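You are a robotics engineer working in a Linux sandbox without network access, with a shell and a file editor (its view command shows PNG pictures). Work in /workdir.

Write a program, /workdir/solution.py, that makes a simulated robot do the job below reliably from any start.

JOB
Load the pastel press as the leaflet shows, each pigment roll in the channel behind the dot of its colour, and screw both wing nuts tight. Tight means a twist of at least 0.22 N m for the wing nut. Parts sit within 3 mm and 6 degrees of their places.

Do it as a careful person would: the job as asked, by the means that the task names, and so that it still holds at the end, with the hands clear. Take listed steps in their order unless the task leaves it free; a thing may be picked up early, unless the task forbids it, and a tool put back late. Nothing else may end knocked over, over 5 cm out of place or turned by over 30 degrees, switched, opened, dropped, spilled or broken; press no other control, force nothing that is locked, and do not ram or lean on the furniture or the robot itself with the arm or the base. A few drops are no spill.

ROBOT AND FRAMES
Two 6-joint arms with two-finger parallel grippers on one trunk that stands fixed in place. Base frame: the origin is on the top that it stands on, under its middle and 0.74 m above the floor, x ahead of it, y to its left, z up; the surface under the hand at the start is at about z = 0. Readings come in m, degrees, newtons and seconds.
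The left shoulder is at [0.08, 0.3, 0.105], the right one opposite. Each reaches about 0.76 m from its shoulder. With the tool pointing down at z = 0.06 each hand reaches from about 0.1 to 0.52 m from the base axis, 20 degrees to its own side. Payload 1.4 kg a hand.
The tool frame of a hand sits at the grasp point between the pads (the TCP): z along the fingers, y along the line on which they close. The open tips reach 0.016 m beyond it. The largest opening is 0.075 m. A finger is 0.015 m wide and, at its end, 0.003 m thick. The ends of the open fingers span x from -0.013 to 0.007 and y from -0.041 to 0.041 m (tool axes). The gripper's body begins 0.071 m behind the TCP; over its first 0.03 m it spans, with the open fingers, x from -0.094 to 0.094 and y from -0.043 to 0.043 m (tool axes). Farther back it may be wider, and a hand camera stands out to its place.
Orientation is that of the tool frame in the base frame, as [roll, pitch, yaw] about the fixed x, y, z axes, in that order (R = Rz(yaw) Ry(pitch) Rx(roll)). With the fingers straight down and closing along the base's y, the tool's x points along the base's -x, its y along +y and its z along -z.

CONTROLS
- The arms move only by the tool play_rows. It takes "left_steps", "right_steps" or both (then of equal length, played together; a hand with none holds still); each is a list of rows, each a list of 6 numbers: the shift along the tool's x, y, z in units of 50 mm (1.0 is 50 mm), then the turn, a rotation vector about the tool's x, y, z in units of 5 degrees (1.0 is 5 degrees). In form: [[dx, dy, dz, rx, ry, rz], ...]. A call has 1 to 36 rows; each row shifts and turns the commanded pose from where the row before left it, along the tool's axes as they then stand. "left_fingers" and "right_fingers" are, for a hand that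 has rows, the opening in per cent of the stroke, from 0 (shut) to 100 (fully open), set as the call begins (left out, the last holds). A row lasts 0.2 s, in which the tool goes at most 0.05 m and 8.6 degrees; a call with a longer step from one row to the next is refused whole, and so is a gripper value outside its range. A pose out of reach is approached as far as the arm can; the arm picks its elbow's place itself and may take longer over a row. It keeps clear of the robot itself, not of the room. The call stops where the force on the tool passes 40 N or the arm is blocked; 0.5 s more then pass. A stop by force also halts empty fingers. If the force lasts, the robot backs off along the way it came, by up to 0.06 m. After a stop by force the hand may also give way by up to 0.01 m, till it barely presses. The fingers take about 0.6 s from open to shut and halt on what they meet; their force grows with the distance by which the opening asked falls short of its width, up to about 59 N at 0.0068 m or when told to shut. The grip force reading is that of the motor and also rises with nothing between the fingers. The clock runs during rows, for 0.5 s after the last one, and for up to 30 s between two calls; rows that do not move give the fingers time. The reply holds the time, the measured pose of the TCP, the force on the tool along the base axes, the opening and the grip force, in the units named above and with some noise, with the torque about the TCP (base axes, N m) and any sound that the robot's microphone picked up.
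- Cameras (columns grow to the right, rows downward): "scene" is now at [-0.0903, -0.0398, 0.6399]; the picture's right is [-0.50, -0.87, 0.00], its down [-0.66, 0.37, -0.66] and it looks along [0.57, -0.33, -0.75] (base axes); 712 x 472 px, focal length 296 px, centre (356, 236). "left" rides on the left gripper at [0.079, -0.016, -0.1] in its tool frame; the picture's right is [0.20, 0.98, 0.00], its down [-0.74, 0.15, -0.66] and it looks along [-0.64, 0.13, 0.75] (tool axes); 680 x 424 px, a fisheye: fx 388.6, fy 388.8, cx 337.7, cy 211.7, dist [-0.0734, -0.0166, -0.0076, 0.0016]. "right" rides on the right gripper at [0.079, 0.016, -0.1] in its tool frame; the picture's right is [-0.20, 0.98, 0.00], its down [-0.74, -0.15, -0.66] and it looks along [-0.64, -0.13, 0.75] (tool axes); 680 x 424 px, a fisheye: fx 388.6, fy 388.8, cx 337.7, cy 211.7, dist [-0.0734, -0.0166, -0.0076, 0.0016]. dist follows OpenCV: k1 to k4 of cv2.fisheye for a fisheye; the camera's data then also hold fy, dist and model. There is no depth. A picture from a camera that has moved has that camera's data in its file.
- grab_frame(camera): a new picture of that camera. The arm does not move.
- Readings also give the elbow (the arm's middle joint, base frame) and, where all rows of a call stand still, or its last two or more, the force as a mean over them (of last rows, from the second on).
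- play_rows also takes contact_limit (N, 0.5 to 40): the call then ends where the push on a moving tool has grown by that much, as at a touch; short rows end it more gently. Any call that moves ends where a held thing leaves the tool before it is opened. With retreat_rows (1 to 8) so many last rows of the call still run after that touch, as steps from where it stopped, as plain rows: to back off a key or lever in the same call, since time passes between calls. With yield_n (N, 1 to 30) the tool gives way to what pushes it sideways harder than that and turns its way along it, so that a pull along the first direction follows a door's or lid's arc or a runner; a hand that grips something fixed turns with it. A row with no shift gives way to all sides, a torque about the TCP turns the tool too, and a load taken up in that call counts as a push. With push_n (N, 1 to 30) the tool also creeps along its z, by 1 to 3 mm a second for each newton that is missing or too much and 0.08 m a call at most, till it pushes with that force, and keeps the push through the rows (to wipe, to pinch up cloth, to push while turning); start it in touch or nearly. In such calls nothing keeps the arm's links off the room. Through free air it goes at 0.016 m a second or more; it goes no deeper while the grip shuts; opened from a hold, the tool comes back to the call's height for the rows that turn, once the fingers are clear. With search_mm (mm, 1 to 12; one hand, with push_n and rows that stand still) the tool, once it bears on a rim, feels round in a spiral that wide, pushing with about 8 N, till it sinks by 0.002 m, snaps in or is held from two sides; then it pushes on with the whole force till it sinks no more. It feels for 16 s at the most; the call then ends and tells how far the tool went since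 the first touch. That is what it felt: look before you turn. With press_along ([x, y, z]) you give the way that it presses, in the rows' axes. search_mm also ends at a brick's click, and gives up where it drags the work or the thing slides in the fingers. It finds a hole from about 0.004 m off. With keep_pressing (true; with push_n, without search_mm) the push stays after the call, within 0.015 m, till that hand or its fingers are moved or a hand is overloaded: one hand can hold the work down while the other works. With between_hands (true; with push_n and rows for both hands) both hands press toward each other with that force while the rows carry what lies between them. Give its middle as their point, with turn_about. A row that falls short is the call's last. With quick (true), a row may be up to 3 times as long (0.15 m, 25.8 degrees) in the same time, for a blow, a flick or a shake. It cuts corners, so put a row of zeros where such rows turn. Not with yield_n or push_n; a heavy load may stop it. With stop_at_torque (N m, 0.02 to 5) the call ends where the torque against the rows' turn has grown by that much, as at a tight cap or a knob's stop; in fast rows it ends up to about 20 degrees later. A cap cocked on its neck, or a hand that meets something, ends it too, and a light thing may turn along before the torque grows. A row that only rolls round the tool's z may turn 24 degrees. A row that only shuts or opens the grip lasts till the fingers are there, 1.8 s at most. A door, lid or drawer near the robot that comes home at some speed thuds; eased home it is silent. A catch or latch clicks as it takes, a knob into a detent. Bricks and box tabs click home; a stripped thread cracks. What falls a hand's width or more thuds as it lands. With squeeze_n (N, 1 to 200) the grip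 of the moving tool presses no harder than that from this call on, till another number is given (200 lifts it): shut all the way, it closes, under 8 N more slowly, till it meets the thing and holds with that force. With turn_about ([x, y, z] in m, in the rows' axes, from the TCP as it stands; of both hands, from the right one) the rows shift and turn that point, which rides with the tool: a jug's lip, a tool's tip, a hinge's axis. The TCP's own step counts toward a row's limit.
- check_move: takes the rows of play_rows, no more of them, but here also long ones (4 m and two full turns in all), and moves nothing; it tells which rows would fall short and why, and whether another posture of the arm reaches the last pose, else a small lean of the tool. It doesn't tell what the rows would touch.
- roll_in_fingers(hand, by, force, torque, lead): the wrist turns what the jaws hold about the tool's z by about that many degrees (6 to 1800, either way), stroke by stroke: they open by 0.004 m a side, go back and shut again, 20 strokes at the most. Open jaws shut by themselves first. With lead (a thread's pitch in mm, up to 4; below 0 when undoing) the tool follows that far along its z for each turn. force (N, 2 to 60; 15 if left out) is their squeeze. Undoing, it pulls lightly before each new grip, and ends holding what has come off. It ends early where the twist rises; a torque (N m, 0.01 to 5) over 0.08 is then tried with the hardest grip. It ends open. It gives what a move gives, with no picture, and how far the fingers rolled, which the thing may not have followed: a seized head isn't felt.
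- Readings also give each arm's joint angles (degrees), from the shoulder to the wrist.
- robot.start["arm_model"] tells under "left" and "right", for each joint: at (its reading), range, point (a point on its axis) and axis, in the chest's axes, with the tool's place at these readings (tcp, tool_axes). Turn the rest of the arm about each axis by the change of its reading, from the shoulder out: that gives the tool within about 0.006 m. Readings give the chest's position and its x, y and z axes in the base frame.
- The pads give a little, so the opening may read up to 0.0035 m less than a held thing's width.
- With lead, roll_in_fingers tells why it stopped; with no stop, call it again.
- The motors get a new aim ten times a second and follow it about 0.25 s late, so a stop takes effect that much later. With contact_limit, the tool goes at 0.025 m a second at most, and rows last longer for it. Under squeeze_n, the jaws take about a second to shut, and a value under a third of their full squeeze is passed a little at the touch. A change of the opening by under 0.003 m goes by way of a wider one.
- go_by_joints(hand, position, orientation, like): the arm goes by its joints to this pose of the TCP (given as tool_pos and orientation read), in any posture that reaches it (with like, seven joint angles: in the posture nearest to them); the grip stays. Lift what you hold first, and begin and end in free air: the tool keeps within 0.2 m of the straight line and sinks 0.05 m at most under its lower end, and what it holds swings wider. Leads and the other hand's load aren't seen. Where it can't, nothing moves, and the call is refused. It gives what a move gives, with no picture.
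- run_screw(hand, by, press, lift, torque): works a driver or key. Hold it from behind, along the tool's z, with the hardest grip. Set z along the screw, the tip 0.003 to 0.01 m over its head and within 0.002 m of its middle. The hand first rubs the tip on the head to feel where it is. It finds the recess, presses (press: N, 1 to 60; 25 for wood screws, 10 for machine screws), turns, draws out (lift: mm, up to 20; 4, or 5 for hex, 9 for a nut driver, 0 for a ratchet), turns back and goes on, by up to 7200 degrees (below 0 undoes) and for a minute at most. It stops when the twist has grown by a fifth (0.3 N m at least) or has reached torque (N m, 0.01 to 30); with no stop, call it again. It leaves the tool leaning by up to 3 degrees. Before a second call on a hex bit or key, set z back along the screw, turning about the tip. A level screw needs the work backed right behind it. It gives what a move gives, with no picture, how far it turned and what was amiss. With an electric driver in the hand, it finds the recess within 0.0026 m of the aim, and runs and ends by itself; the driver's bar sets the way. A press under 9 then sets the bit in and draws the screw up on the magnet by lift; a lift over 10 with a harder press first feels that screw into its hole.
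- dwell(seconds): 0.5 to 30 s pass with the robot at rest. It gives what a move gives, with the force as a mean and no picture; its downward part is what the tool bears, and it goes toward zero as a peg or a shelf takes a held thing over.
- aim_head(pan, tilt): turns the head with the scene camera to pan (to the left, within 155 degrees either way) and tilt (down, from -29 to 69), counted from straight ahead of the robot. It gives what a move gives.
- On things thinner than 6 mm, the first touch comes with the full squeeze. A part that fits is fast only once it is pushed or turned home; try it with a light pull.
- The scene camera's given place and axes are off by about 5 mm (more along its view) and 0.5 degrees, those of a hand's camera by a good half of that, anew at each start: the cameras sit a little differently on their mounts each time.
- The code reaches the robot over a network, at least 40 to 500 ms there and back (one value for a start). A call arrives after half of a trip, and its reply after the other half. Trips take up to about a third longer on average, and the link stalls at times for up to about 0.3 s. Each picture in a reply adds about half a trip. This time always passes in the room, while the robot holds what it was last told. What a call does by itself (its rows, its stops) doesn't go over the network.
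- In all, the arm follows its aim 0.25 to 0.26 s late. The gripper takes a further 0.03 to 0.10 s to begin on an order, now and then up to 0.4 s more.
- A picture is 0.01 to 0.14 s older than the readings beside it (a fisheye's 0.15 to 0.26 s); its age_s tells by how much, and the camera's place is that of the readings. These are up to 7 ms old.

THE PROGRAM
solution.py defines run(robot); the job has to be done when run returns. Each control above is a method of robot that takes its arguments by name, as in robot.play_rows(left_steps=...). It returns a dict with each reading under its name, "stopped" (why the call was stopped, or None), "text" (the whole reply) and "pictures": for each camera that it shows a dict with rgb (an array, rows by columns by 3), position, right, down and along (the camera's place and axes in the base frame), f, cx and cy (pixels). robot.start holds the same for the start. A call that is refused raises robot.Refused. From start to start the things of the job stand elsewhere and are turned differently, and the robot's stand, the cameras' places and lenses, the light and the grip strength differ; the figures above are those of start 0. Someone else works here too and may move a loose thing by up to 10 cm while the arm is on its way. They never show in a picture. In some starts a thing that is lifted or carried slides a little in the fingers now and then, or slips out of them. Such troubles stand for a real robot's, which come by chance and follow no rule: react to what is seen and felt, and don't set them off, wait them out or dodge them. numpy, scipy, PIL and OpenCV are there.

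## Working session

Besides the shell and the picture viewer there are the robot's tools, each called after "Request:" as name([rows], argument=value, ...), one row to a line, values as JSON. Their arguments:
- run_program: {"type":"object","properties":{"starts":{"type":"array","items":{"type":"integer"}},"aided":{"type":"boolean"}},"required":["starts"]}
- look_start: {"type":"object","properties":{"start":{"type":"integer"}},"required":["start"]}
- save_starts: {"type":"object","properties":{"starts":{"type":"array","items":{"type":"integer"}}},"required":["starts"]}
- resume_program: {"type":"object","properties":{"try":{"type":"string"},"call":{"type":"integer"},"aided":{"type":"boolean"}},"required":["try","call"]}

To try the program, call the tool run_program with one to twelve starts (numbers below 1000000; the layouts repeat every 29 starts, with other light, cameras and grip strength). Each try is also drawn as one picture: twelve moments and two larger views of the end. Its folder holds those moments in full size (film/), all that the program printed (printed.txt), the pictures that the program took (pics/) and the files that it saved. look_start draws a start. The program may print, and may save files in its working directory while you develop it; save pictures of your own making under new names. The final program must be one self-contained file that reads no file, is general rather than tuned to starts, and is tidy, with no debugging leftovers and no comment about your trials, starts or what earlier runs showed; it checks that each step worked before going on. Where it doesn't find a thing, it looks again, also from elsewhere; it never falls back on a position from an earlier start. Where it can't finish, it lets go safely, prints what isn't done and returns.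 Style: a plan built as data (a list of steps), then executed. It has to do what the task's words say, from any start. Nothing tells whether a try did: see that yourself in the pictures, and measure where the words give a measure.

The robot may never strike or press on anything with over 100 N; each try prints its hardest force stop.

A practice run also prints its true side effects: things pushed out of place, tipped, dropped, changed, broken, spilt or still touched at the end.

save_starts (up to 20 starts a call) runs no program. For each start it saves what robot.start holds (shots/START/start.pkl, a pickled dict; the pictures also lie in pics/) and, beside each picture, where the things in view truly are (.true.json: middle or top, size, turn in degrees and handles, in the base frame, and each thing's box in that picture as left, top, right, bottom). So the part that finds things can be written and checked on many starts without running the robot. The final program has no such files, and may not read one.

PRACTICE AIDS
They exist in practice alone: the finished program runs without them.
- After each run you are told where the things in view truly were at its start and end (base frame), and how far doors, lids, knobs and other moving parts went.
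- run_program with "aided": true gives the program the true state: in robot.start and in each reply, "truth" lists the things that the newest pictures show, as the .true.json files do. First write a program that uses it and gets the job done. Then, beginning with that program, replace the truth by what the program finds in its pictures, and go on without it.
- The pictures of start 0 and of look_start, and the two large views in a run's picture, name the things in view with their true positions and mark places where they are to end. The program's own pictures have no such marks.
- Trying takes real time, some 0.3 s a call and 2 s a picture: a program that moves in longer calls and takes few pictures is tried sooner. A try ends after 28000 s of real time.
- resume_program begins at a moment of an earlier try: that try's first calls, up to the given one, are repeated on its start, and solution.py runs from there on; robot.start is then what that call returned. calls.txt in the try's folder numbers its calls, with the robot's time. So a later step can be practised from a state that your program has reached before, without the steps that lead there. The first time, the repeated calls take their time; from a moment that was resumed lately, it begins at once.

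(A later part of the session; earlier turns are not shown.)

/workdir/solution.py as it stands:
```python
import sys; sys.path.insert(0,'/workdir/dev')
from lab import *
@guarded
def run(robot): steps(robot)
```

```bash
cd /workdir; grep -v '  fix\|   turn\| cal ' runs/025_start124/log.txt | cut -c1-150 | sed -n '/STEP 3/,/STEP 11/p' | grep -v CHECKP | head -120
```

```text
STEP 3 read the dots cpu 5
20 dots red=[-0.418  0.264  1.1  ] yellow=[-0.619  1.529  0.169] blue=[ 1.036 -1.793 -1.269]
STEP 4 look over the parts cpu 5
22 survey
22 found lower mould share 0.85 n 165 true=[ 1.2  1.1 -0.2]
22 found upper mould share 0.74 n 190 true=[ 2.3  2.2 -2.8]
24 survey
24 found red roll share 0.90 n 57 true=[-1.5 -1.2  5.7]
24 found yellow roll share 0.94 n 56 true=[ 3.9 -3.   0.1]
24 found blue roll share 0.98 n 56 true=[ 3.9 -1.7 -1.6]
24 found first wing nut share 0.88 n 81 true=[-0.9 -6.7  3.5]
24 found second wing nut share 0.88 n 80 true=[-3.5 -5.8  4.3]
STEP 5 set the lower mould on the studs cpu 9
26 track lower mould share 0.59 n 294 by=[ 0.5 -1.8  1.   0.1 -0.9  0.3] true=[ 0.4 -0.5 -1.2]
28 track lower mould share 0.73 n 201 by=[ 0.7  1.1 -1.2 -0.4 -0.3 -0.2] true=[-0.9 -1.   0. ]
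30 track lower mould share 0.64 n 241 by=[ 0.5 -0.2 -0.7 -0.1 -0.1  0.1] true=[-1.1 -0.6  0.7]
32 at lower mould miss=[-0.4  0.2 -1.1 -0.1  0.1  0.1]
35 track lower mould share 0.54 n 226 by=[-0.2 -0.1 -0.1  0.3  0.1 -0.2] true=[-0.8  0.3  1.1]
37 track lower mould share 0.58 n 225 by=[-0.3  0.1  0.2  0.   0.  -0. ] true=[ 1.4  0.3 -1.4]
39 track lower mould share 0.60 n 225 by=[-0.5 -0.1  0.2 -0.3  0.2  0. ] true=[ 1.5 -1.  -1.2]
42 track lower mould share 0.65 n 223 by=[-0.3  0.5  0.1 -0.3  0.1 -0.4] true=[ 1.1 -0.7 -0.9]
42 over studs off=[[-69.5   0.5  78. ] [ 68.5   0.2  77.8]]
43 threading now=[-0.8  0.1 61.6 -0.   0.1 -0.1] F=[ 0.7  0.4 -0.7]
44 down now=[-1.1 -0.4 25.1 -0.3  0.2  0. ] F=[0.5 0.3 3.6]
48 track lower mould share 0.73 n 201 by=[ 0.4 -0.1  0.2  0.2 -0.1  0.4] true=[ 1.2 -0.4 -0.2]
48 seated spot=[ 0.4 -0.1 24.2  0.2 -0.1  0.4]
STEP 6 lay the first roll cpu 12
50 track yellow roll share 0.95 n 54 by=[-1.4 -0.5  0.4  0.3  0.   0.2] true=[ 2.5 -2.3 -0.3]
50 in channel off=[[-318.   -14.8  -14.8] [-318.1  -54.7  -16.5]]
50 grasp yellow roll merit=10.704 lean=15.
52 track yellow roll share 0.65 n 59 by=[ 1.4  2.2  1.8  0.7 -0.  -1.1] true=[ 5.1 -1.8 -2. ]
54 track yellow roll share 0.66 n 59 by=[0.  0.1 0.1 0.1 0.  0.3] true=[ 5.2 -1.7 -2.2]
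56 at yellow roll miss=[ 0.1  0.2 -0.9 -0.1  0.1  0. ]
59 track yellow roll share 0.84 n 43 by=[-0.7 -0.  -0.6  0.4 -0.   0.4] true=[ 5.1 -1.1 -1.8]
59 spin merit=11.993 lean=20.051
62 track yellow roll share 0.88 n 44 by=[ 1.5 -0.2 -1.3  0.2  0.  -0.7] true=[-0.4  0.6  1.4]
64 track yellow roll share 0.90 n 43 by=[-2.4  0.   2.1  0.2  0.   0.5] true=[ 1.8 -0.3 -1.2]
67 roll down miss=[-0.8  0.3 -3.5 -0.1  0.5 -0.1]
71 track yellow roll share 0.98 n 33 by=[-1.   1.2  0.4 -0.5  0.  -0.5] true=[ 1.9 -0.6 -0.4]
71 in channel off=[[ -1.2 -18.8   0.5] [ -0.9  21.2   0.2]]
STEP 7 lay the second roll cpu 15
73 track blue roll share 0.97 n 53 by=[-0.5  0.6  0.   0.5  0.   0.3] true=[ 4.  -0.9 -1.6]
73 in channel off=[[-297.5  -16.9  -14.4] [-297.4  -56.9  -14.4]]
73 grasp blue roll merit=10.483 lean=15.
75 track blue roll share 0.81 n 59 by=[-0.8  0.9  2.1  3.2  0.   3. ] true=[ 4.2  0.3 -3.7]
77 track blue roll share 0.80 n 59 by=[-1.1 -0.1  0.2  0.7 -0.   1. ] true=[ 3.3  0.9 -3.9]
80 at blue roll miss=[-0.4  0.6 -0.3  0.1 -0.   0.2]
83 track blue roll share 0.93 n 42 by=[ 0.1 -0.  -0.4 -0.7  0.  -0.1] true=[ 3.4  1.5 -2.7]
83 spin merit=11.995 lean=19.961
86 track blue roll share 0.90 n 43 by=[ 2.1 -0.1 -1.9 -1.1  0.  -1.2] true=[ 0.5  0.4 -1.2]
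88 track blue roll share 0.93 n 42 by=[-0.7 -0.1  0.6 -0.3  0.  -0.7] true=[ 1.1 -0.7 -1.1]
91 roll down miss=[ 1.9  0.2 -3.5  0.1 -0.3 -0.1]
95 track blue roll share 0.98 n 33 by=[-0.9 -1.7  0.2 -0.2  0.  -0.4] true=[ 0.4 -0.  -0.2]
95 in channel off=[[ -1.  -21.7   0.3] [ -0.7  18.3   0.1]]
STEP 8 lay the third roll cpu 17
97 track red roll share 0.92 n 55 by=[-2.2 -1.7  4.1 -2.7 -0.  -1.5] true=[ 1.5 -1.2  1.7]
97 in channel off=[[-172.2  -54.2  -18.9] [-172.7  -14.2  -16.6]]
97 grasp red roll merit=10.576 lean=15.
99 track red roll share 0.89 n 59 by=[-1.7 -1.6  3.4 -3.3  0.  -0.5] true=[ 4.  -1.1 -1.6]
101 track red roll share 0.82 n 59 by=[-0.7  0.2  0.4  0.8 -0.   1.2] true=[ 4.4 -1.7 -2. ]
104 at red roll miss=[-0.  -0.1  0.8  0.1 -0.2  0. ]
107 track red roll share 0.87 n 43 by=[ 2.4 -0.1 -1.5 -0.5 -0.  -0.7] true=[ 3.   0.2 -0. ]
107 spin merit=11.993 lean=19.953
109 track red roll share 0.84 n 44 by=[ 2.  -0.1 -1.8 -0.7  0.  -0.9] true=[-1.2  1.2  1.8]
111 track red roll share 0.71 n 43 by=[-3.4  0.1  3.  -0.   0.   0.1] true=[ 1.1 -0.7 -0.8]
113 roll down miss=[ 0.6 -0.4 -4.9 -0.1 -0.1 -0.1]
117 track red roll share 0.98 n 33 by=[-0.3  0.2 -0.  -0.7 -0.  -0.4] true=[ 1.4 -0.8  0. ]
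117 in channel off=[[ -0.4 -19.7   0.3] [ -0.1  20.2  -0.3]]
STEP 9 set the upper mould on the studs cpu 19
119 track upper mould share 0.80 n 198 by=[-2.1 -1.7 -2.5  1.5  0.2 -0.3] true=[-0.6  2.2 -0.3]
121 track upper mould share 0.81 n 101 by=[-0.1  0.1  0.1 -0.4  0.  -0.1] true=[-0.6  2.  -0.4]
123 track upper mould share 0.78 n 130 by=[-0.3  0.1  0.2  0.  -0.2  0. ] true=[-0.4  1.7 -0.7]
128 at upper mould miss=[ 0.4 -0.3  1.6  0.5 -0.1 -0.1]
131 track upper mould share 0.75 n 121 by=[-1.3  0.1 -0.6 -0.2  0.1  0. ] true=[ 0.5  1.4 -0.8]
133 track upper mould share 0.71 n 120 by=[ 0.  -0.1 -0.  -0.1 -0.  -0. ] true=[ 2.3 -1.1 -1.2]
135 track upper mould share 0.77 n 120 by=[-0.1  0.   0.  -0.   0.  -0.1] true=[ 1.7 -1.9 -1.1]
140 track upper mould share 0.77 n 120 by=[ 0.1 -0.  -0.  -0.  -0.   0. ] true=[ 1.8 -1.7 -1.2]
140 over studs off=[[-69.3  -0.6  76. ] [ 68.7  -1.1  76.3]]
143 track upper mould share 0.76 n 120 by=[-0.3  0.1  0.1  0.1  0.1 -0.1] true=[ 2.  -2.5 -0.6]
143 over studs off=[[-69.3   0.5  77.6] [ 68.7   0.1  77.7]]
144 threading now=[-1.4 -0.5 60.5 -0.2  0.2  0.1] F=[ 2.3  0.2 -3.1]
145 down now=[-0.9 -0.2 42.8  0.1  0.   0. ] F=[1.6 0.1 1.3]
149 track upper mould share 0.76 n 101 by=[ 0.1  0.1  0.5 -0.  -0.1  0.3] true=[ 1.2  0.  -0.5]
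149 seated spot=[ 0.1  0.1 42.5 -0.  -0.1  0.3]
STEP 10 screw the far wing nut tight cpu 22
151 track first wing nut share 0.93 n 80 by=[ 0.2 -3.5  1.6  0.3  0.2  0.2] true=[ 1.5 -3.9  1.9]
151 nut plan merit=10.468 lean=30. span=170.
153 track first wing nut share 0.85 n 61 by=[-0.4  2.7  2.4 -0.4  0.2 -1.6] true=[ 3.3 -1.7 -0.4]
155 track first wing nut share 0.68 n 59 by=[-0.7 -0.   0.2 -0.  -0.  -0. ] true=[ 2.8 -1.2 -0.6]
157 at first wing nut miss=[ 0.5  0.4  0.   0.  -0.1  0.1]
160 track first wing nut share 0.43 n 41 by=[ 0.8  0.1 -0.  -0.3  0.6  0.9] true=[ 3.7 -2.7 -1.1]
162 track first wing nut share 0.72 n 41 by=[ 0.3 -0.  -0.   0.7 -0.5  0.9] true=[ 0.8  0.1 -1.3]
164 track first wing nut share 0.51 n 43 by=[ 0.3  0.  -0.2  0.1 -1.  -0.3] true=[ 0.6 -1.2 -0.7]
169 nut down now=[ 0.4  0.5 -5.3 -0.3 -0.2 -0.1] F=[-0.6  0.9  2.4]
174 ranges ranges=[[ 30. 170.] [ 25. 170.] [ 35. 170.] [ 20. 170.] [ 40. 160.] [ 15. 180.] [ 45. 105.] [ 50.  95.] [ 55.  90.] [ 60.  85.] [ 45.  30.]
175 on stud share 0.85 n 58 now=[ 0.4 -0.5 -1.  -0.4  0.1 -0.2] z=68.476
189 stroke lean=30. wings=9.837 turned=170. twist=-0.01
193 on stud share 0.92 n 53 now=[ 0.8 -0.6 -0.5 -0.2  0.   3.8] z=67.384
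207 stroke lean=30. wings=23.631 turned=170. twist=-0.096
211 on stud share 0.88 n 63 now=[ 0.5 -0.6  0.3 -0.2 -0.1 -0.5] z=67.121
225 stroke lean=30. wings=30.53 turned=170. twist=-0.06
229 on stud share 0.87 n 65 now=[ 0.8 -1.  -0.2 -0.  -0.3 -0.5] z=66.294
243 stroke lean=30. wings=30.536 turned=170. twist=0.016
247 on stud share 0.89 n 68 now=[ 0.8 -0.8 -0.1 -0.  -0.1  0.8] z=65.628
261 stroke lean=30. wings=31.775 turned=170. twist=-0.009
265 on stud share 0.91 n 63 now=[ 1.  -1.3  0.1 -0.3 -0.1 -0.1] z=65.13
279 stroke lean=30. wings=30.881 turned=170. twist=0.034
283 on stud share 0.88 n 65 now=[ 1.  -1.4 -0.1 -0.1 -0.1  0.4] z=64.439
297 stroke lean=30. wings=31.395 turned=170. twist=0.001
301 on stud share 0.89 n 65 now=[ 0.9 -1.4 -0.  -0.1 -0.1  0.5] z=63.808
315 stroke lean=30. wings=31.49 turned=170. twist=-0.007
319 on stud share 0.85 n 68 now=[ 0.9 -1.4 -0.1 -0.1 -0.1  1. ] z=63.134
333 stroke lean=30. wings=31.975 turned=170. twist=-0.042
337 on stud share 0.85 n 53 now=[ 0.7 -1.1  0.2 -0.1 -0.1 -0.3] z=62.734
351 stroke lean=30. wings=30.742 turned=170. twist=0.042
355 on stud share 0.86 n 54 now=[ 0.6 -1.3 -0.1 -0.1  0.1 -0.3] z=62.019
369 stroke lean=30. wings=30.747 turned=170. twist=0.019
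373 on stud share 0.83 n 51 now=[ 1.  -1.2 -0.2 -0.   0.   0.6] z=61.259
384 stroke lean=30. wings=31.612 turned=78. twist=0.805
388 on stud share 0.82 n 54 now=[ 1.4  0.2  0.  -0.   0.2  8.2] z=61.002
```

View /workdir/runs/025_start124/film.png

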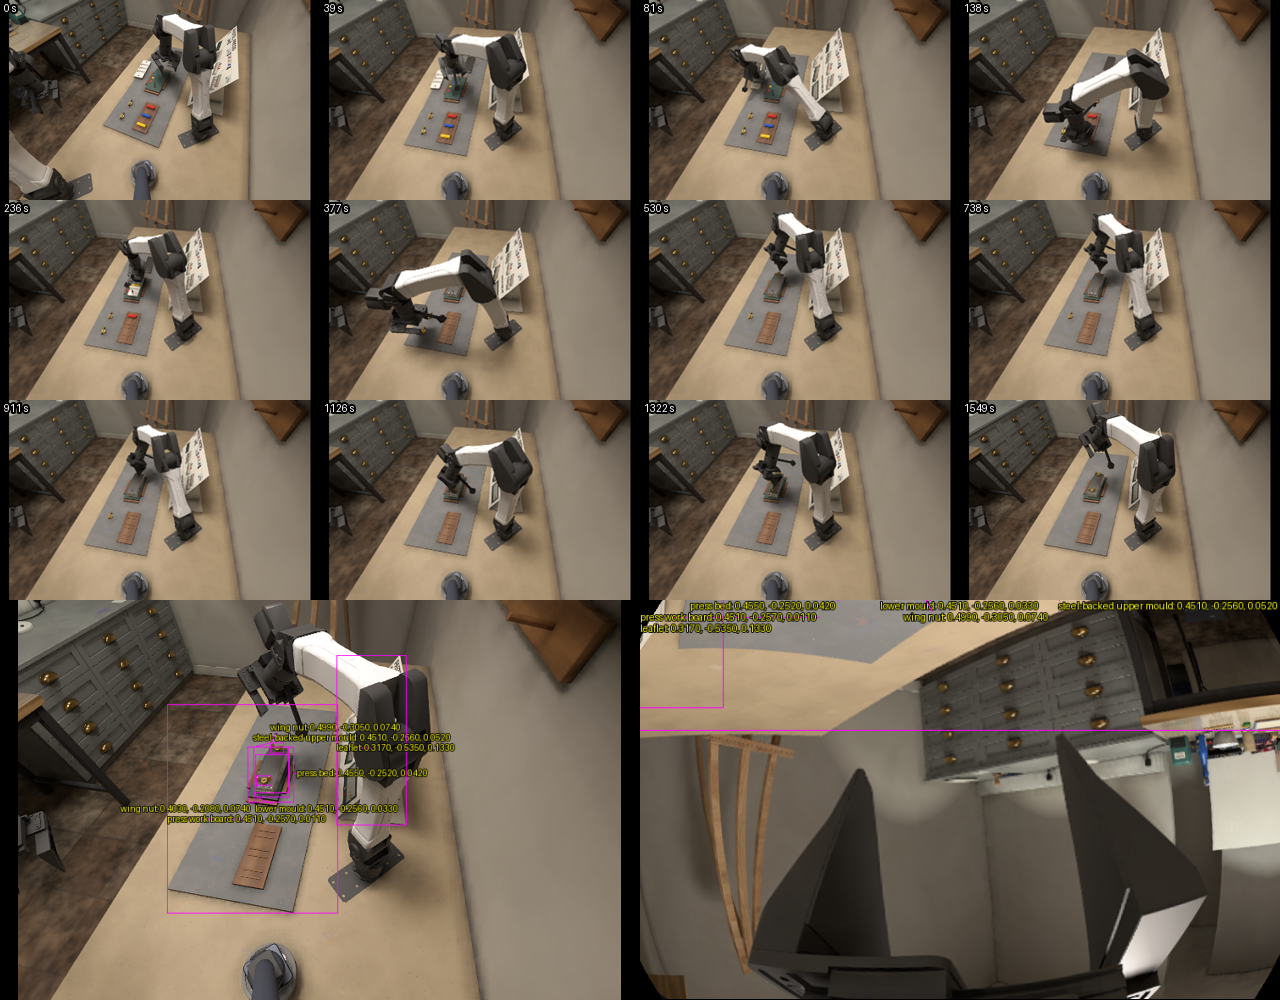

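```bash
cd /workdir; ls -l --time-style=full-iso runs/025_start124/solution.py runs/025_start124/dbg/0004* runs/025_start124/dbg/0149* runs/025_start124/dbg/0388* runs/025_start124/log.txt runs/025_start124/film.png | cut -c30-; du -sh runs/025_start124 runs; df -h . | tail -1; grep -v '  fix' runs/025_start124/log.txt | cut -c1-130 | sed -n '/^373 on stud/,/^388/p;/^6[0-9][0-9]/p' | tail -52; grep '  fix' runs/025_start124/log.txt | awk '{printf "%s:%s/%s ",$1,$4,$6}'
```

```text
736 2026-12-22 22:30:09.020319166 +0000 runs/025_start124/dbg/0004leaflet.jpg
426 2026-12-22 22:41:04.328289737 +0000 runs/025_start124/dbg/0149track_upper_mould.jpg
266 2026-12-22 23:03:05.356230411 +0000 runs/025_start124/dbg/0388on_stud.jpg
939 1970-01-01 00:00:00.000000000 +0000 runs/025_start124/film.png
719 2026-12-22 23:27:04.744300313 +0000 runs/025_start124/log.txt
102 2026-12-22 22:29:58.868433512 +0000 runs/025_start124/solution.py
140M	runs/025_start124
1.2G	runs
/dev/vda        252G  2.9G   79G   4% /
373 on stud share 0.83 n 51 now=[ 1.  -1.2 -0.2 -0.   0.   0.6] z=61.259
378    turn left=152. twist=0.041 T=0. opening=15.5
379    turn left=134. twist=0.142 T=0.09 opening=15.5
380    turn left=116. twist=0.268 T=0.14 opening=15.5
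381    turn left=110. twist=0.289 T=0.15 opening=15.5
382    turn left=104. twist=0.285 T=0.16 opening=15.5
383    turn left=98. twist=0.386 T=0.43 opening=15.5
384    turn left=92. twist=0.805 T=0.83 opening=16.
384 stroke lean=30. wings=31.612 turned=78. twist=0.805
388 on stud share 0.82 n 54 now=[ 1.4  0.2  0.  -0.   0.2  8.2] z=61.002
601 on stud share 0.90 n 55 now=[ 0.9 -0.2  0.2 -0.   0.2  1.8] z=62.663
606    turn left=162. twist=0.054 T=0.06 opening=15.5
607    turn left=144. twist=-0.051 T=0.04 opening=15.5
608    turn left=126. twist=-0.044 T=0.02 opening=15.5
609    turn left=108. twist=-0.045 T=0.03 opening=15.5
610    turn left=90. twist=-0.044 T=-0.05 opening=15.5
611    turn left=72. twist=0.06 T=0.07 opening=15.5
612    turn left=54. twist=0.081 T=0.03 opening=15.5
613    turn left=36. twist=0.013 T=-0.02 opening=15.5
614    turn left=18. twist=-0.062 T=-0.07 opening=15.5
615    turn left=0. twist=0.005 T=-0.02 opening=15.5
615 stroke lean=30. wings=22.251 turned=180. twist=0.005
619 on stud share 0.93 n 57 now=[   0.8   -0.2    0.    -0.2   -0.2 -178.6] z=62.06
624    turn left=162. twist=0.084 T=0.05 opening=15.4
625    turn left=144. twist=0.045 T=0.05 opening=15.4
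626    turn left=126. twist=0.321 T=0.26 opening=15.4
627    turn left=120. twist=0.454 T=0.39 opening=15.5
628    turn left=114. twist=0.561 T=0.54 opening=15.5
629    turn left=108. twist=0.68 T=0.65 opening=15.8
629 stroke lean=30. wings=22.4 turned=72. twist=0.68
633 on stud share 0.75 n 56 now=[ 0.6 -1.   0.1 -0.1 -0.1  7.6] z=61.862
633 ranges ranges=[[ 30. 170.] [ 25. 170.] [ 35. 170.] [ 20. 170.] [ 15. 180.] [ 40. 100.] [ 45.  95.] [ 50.  95.] [ 55.  90.] [ 6
634 on stud share 0.84 n 61 now=[ 0.4 -0.5  0.7 -0.1  0.  -0.5] z=61.703
638    turn left=117. twist=0.409 T=0.33 opening=16.8
639    turn left=111. twist=0.28 T=0.14 opening=16.9
640    turn left=105. twist=0.224 T=0.08 opening=16.1
641    turn left=99. twist=0.239 T=0.09 opening=15.8
642    turn left=93. twist=0.597 T=0.42 opening=15.9
643    turn left=87. twist=0.929 T=0.83 opening=16.1
643 stroke lean=30. wings=-14.33 turned=48. twist=0.929
647 on stud share 0.83 n 56 now=[ 0.8  0.8 -0.5 -0.   0.2 47. ] z=61.081
10:0.91/269 12:0.91/309 14:0.88/313 16:0.89/204 18:0.88/228 20:0.90/252 22:0.93/10 24:0.84/279 26:0.91/134 28:0.81/192 30:0.73/188 37:0.93/137 39:0.88/29 42:0.92/35 48:0.84/228 50:0.76/162 52:0.00/0 54:0.00/0 62:0.78/276 64:0.78/306 71:0.71/348 73:0.76/360 75:0.00/0 77:0.00/0 86:0.73/208 88:0.76/225 95:0.78/245 97:0.70/290 99:0.77/252 101:0.80/198 109:0.76/318 111:0.70/354 117:0.72/385 119:0.00/0 121:0.00/0 123:0.00/0 133:0.79/118 135:0.98/15 140:0.99/17 143:0.99/16 149:0.91/110 151:0.95/33 153:0.00/0 155:0.00/0 162:0.65/317 164:0.62/325 175:0.81/75 193:0.84/65 211:0.79/77 229:0.73/89 247:0.79/72 265:0.70/91 283:0.74/84 301:0.72/83 319:0.74/75 337:0.70/85 355:0.71/83 373:0.76/86 388:0.82/85 390:0.72/208 392:0.79/264 394:0.70/266 404:0.74/110 406:0.74/112 413:0.73/111 421:0.63/291 439:0.64/295 457:0.63/304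 475:0.65/302 493:0.65/291 511:0.66/295 529:0.65/292 547:0.65/292 565:0.66/293 583:0.63/298 601:0.65/293 619:0.63/299 633:0.77/239 634:0.78/231 647:0.81/76 
```

```bash
cd /workdir; python3 - <<'E'
import os,glob,re
for d in ['025_start124','022_start117','022_start135','023_start124','023_start138','021_start119','021_start142']:
    T={int(l.split()[0]):float(l.split()[1]) for l in open(f'runs/{d}/calls.txt')}
    F=sorted(glob.glob(f'runs/{d}/dbg/*.jpg')); t0=os.path.getmtime(f'runs/{d}/solution.py')
    if not F: continue
    pts=[(int(os.path.basename(f)[:4]),os.path.getmtime(f)-t0) for f in F]
    print(d,[(n,T.get(n),round(t)) for n,t in pts[::max(1,len(pts)//7)]])
E
sed -n '175,193p' runs/025_start124/calls.txt | tr '\n' ';'; nproc; uptime
```

```text
025_start124 [(4, 4.5, 10), (24, 61.2, 96), (54, 138.0, 241), (99, 252.9, 433), (143, 355.7, 631), (265, 646.5, 1263), (406, 976.3, 2064), (619, 1481.4, 3269)]
022_start117 [(4, 4.4, 10), (11, 24.5, 36), (17, 39.2, 61), (19, 42.7, 67), (21, 50.6, 80), (23, 58.7, 93), (29, 74.2, 114), (35, 89.8, 136)]
022_start135 [(4, 4.2, 10), (11, 25.2, 35), (17, 38.9, 61), (19, 42.8, 68), (21, 52.4, 81), (23, 62.0, 94), (29, 76.5, 114)]
023_start124 [(4, 4.1, 10), (12, 26.6, 42), (18, 41.6, 71), (22, 56.5, 95), (22, 56.5, 97), (24, 67.2, 111), (28, 76.1, 126), (40, 104.0, 175), (48, 125.5, 225)]
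023_start138 [(4, 4.3, 9), (12, 30.2, 45), (18, 45.3, 71), (20, 50.0, 79), (22, 57.0, 90), (22, 57.0, 89), (28, 74.0, 117), (40, 104.3, 169), (56, 141.6, 235)]
021_start119 [(4, 3.5, 8), (10, 18.8, 26), (17, 32.6, 44), (23, 49.9, 66), (27, 59.2, 79), (31, 67.5, 90), (35, 75.9, 102), (39, 84.9, 115), (43, 93.9, 125)]
021_start142 [(4, 3.5, 9), (10, 18.6, 27), (16, 33.3, 47), (24, 56.0, 73), (28, 65.5, 87), (32, 75.1, 101), (36, 82.4, 112), (40, 89.3, 123), (44, 99.6, 136)]
175 438.6 s grab_frame;176 447.2 s play_rows;177 449.2 s play_rows;178 451.9 s play_rows;179 453.7 s play_rows;180 455.7 s play_rows;181 457.8 s play_rows;182 459.8 s play_rows;183 461.8 s play_rows;184 463.9 s play_rows;185 465.9 s play_rows;186 468.0 s play_rows;187 470.1 s play_rows;188 472.1 s play_rows;189 474.1 s play_rows;190 475.8 s play_rows;191 477.4 s play_rows;192 479.9 s play_rows;193 480.2 s grab_frame;2
 23:55:30 up  6:29,  0 users,  load average: 0.00, 0.00, 0.00
```

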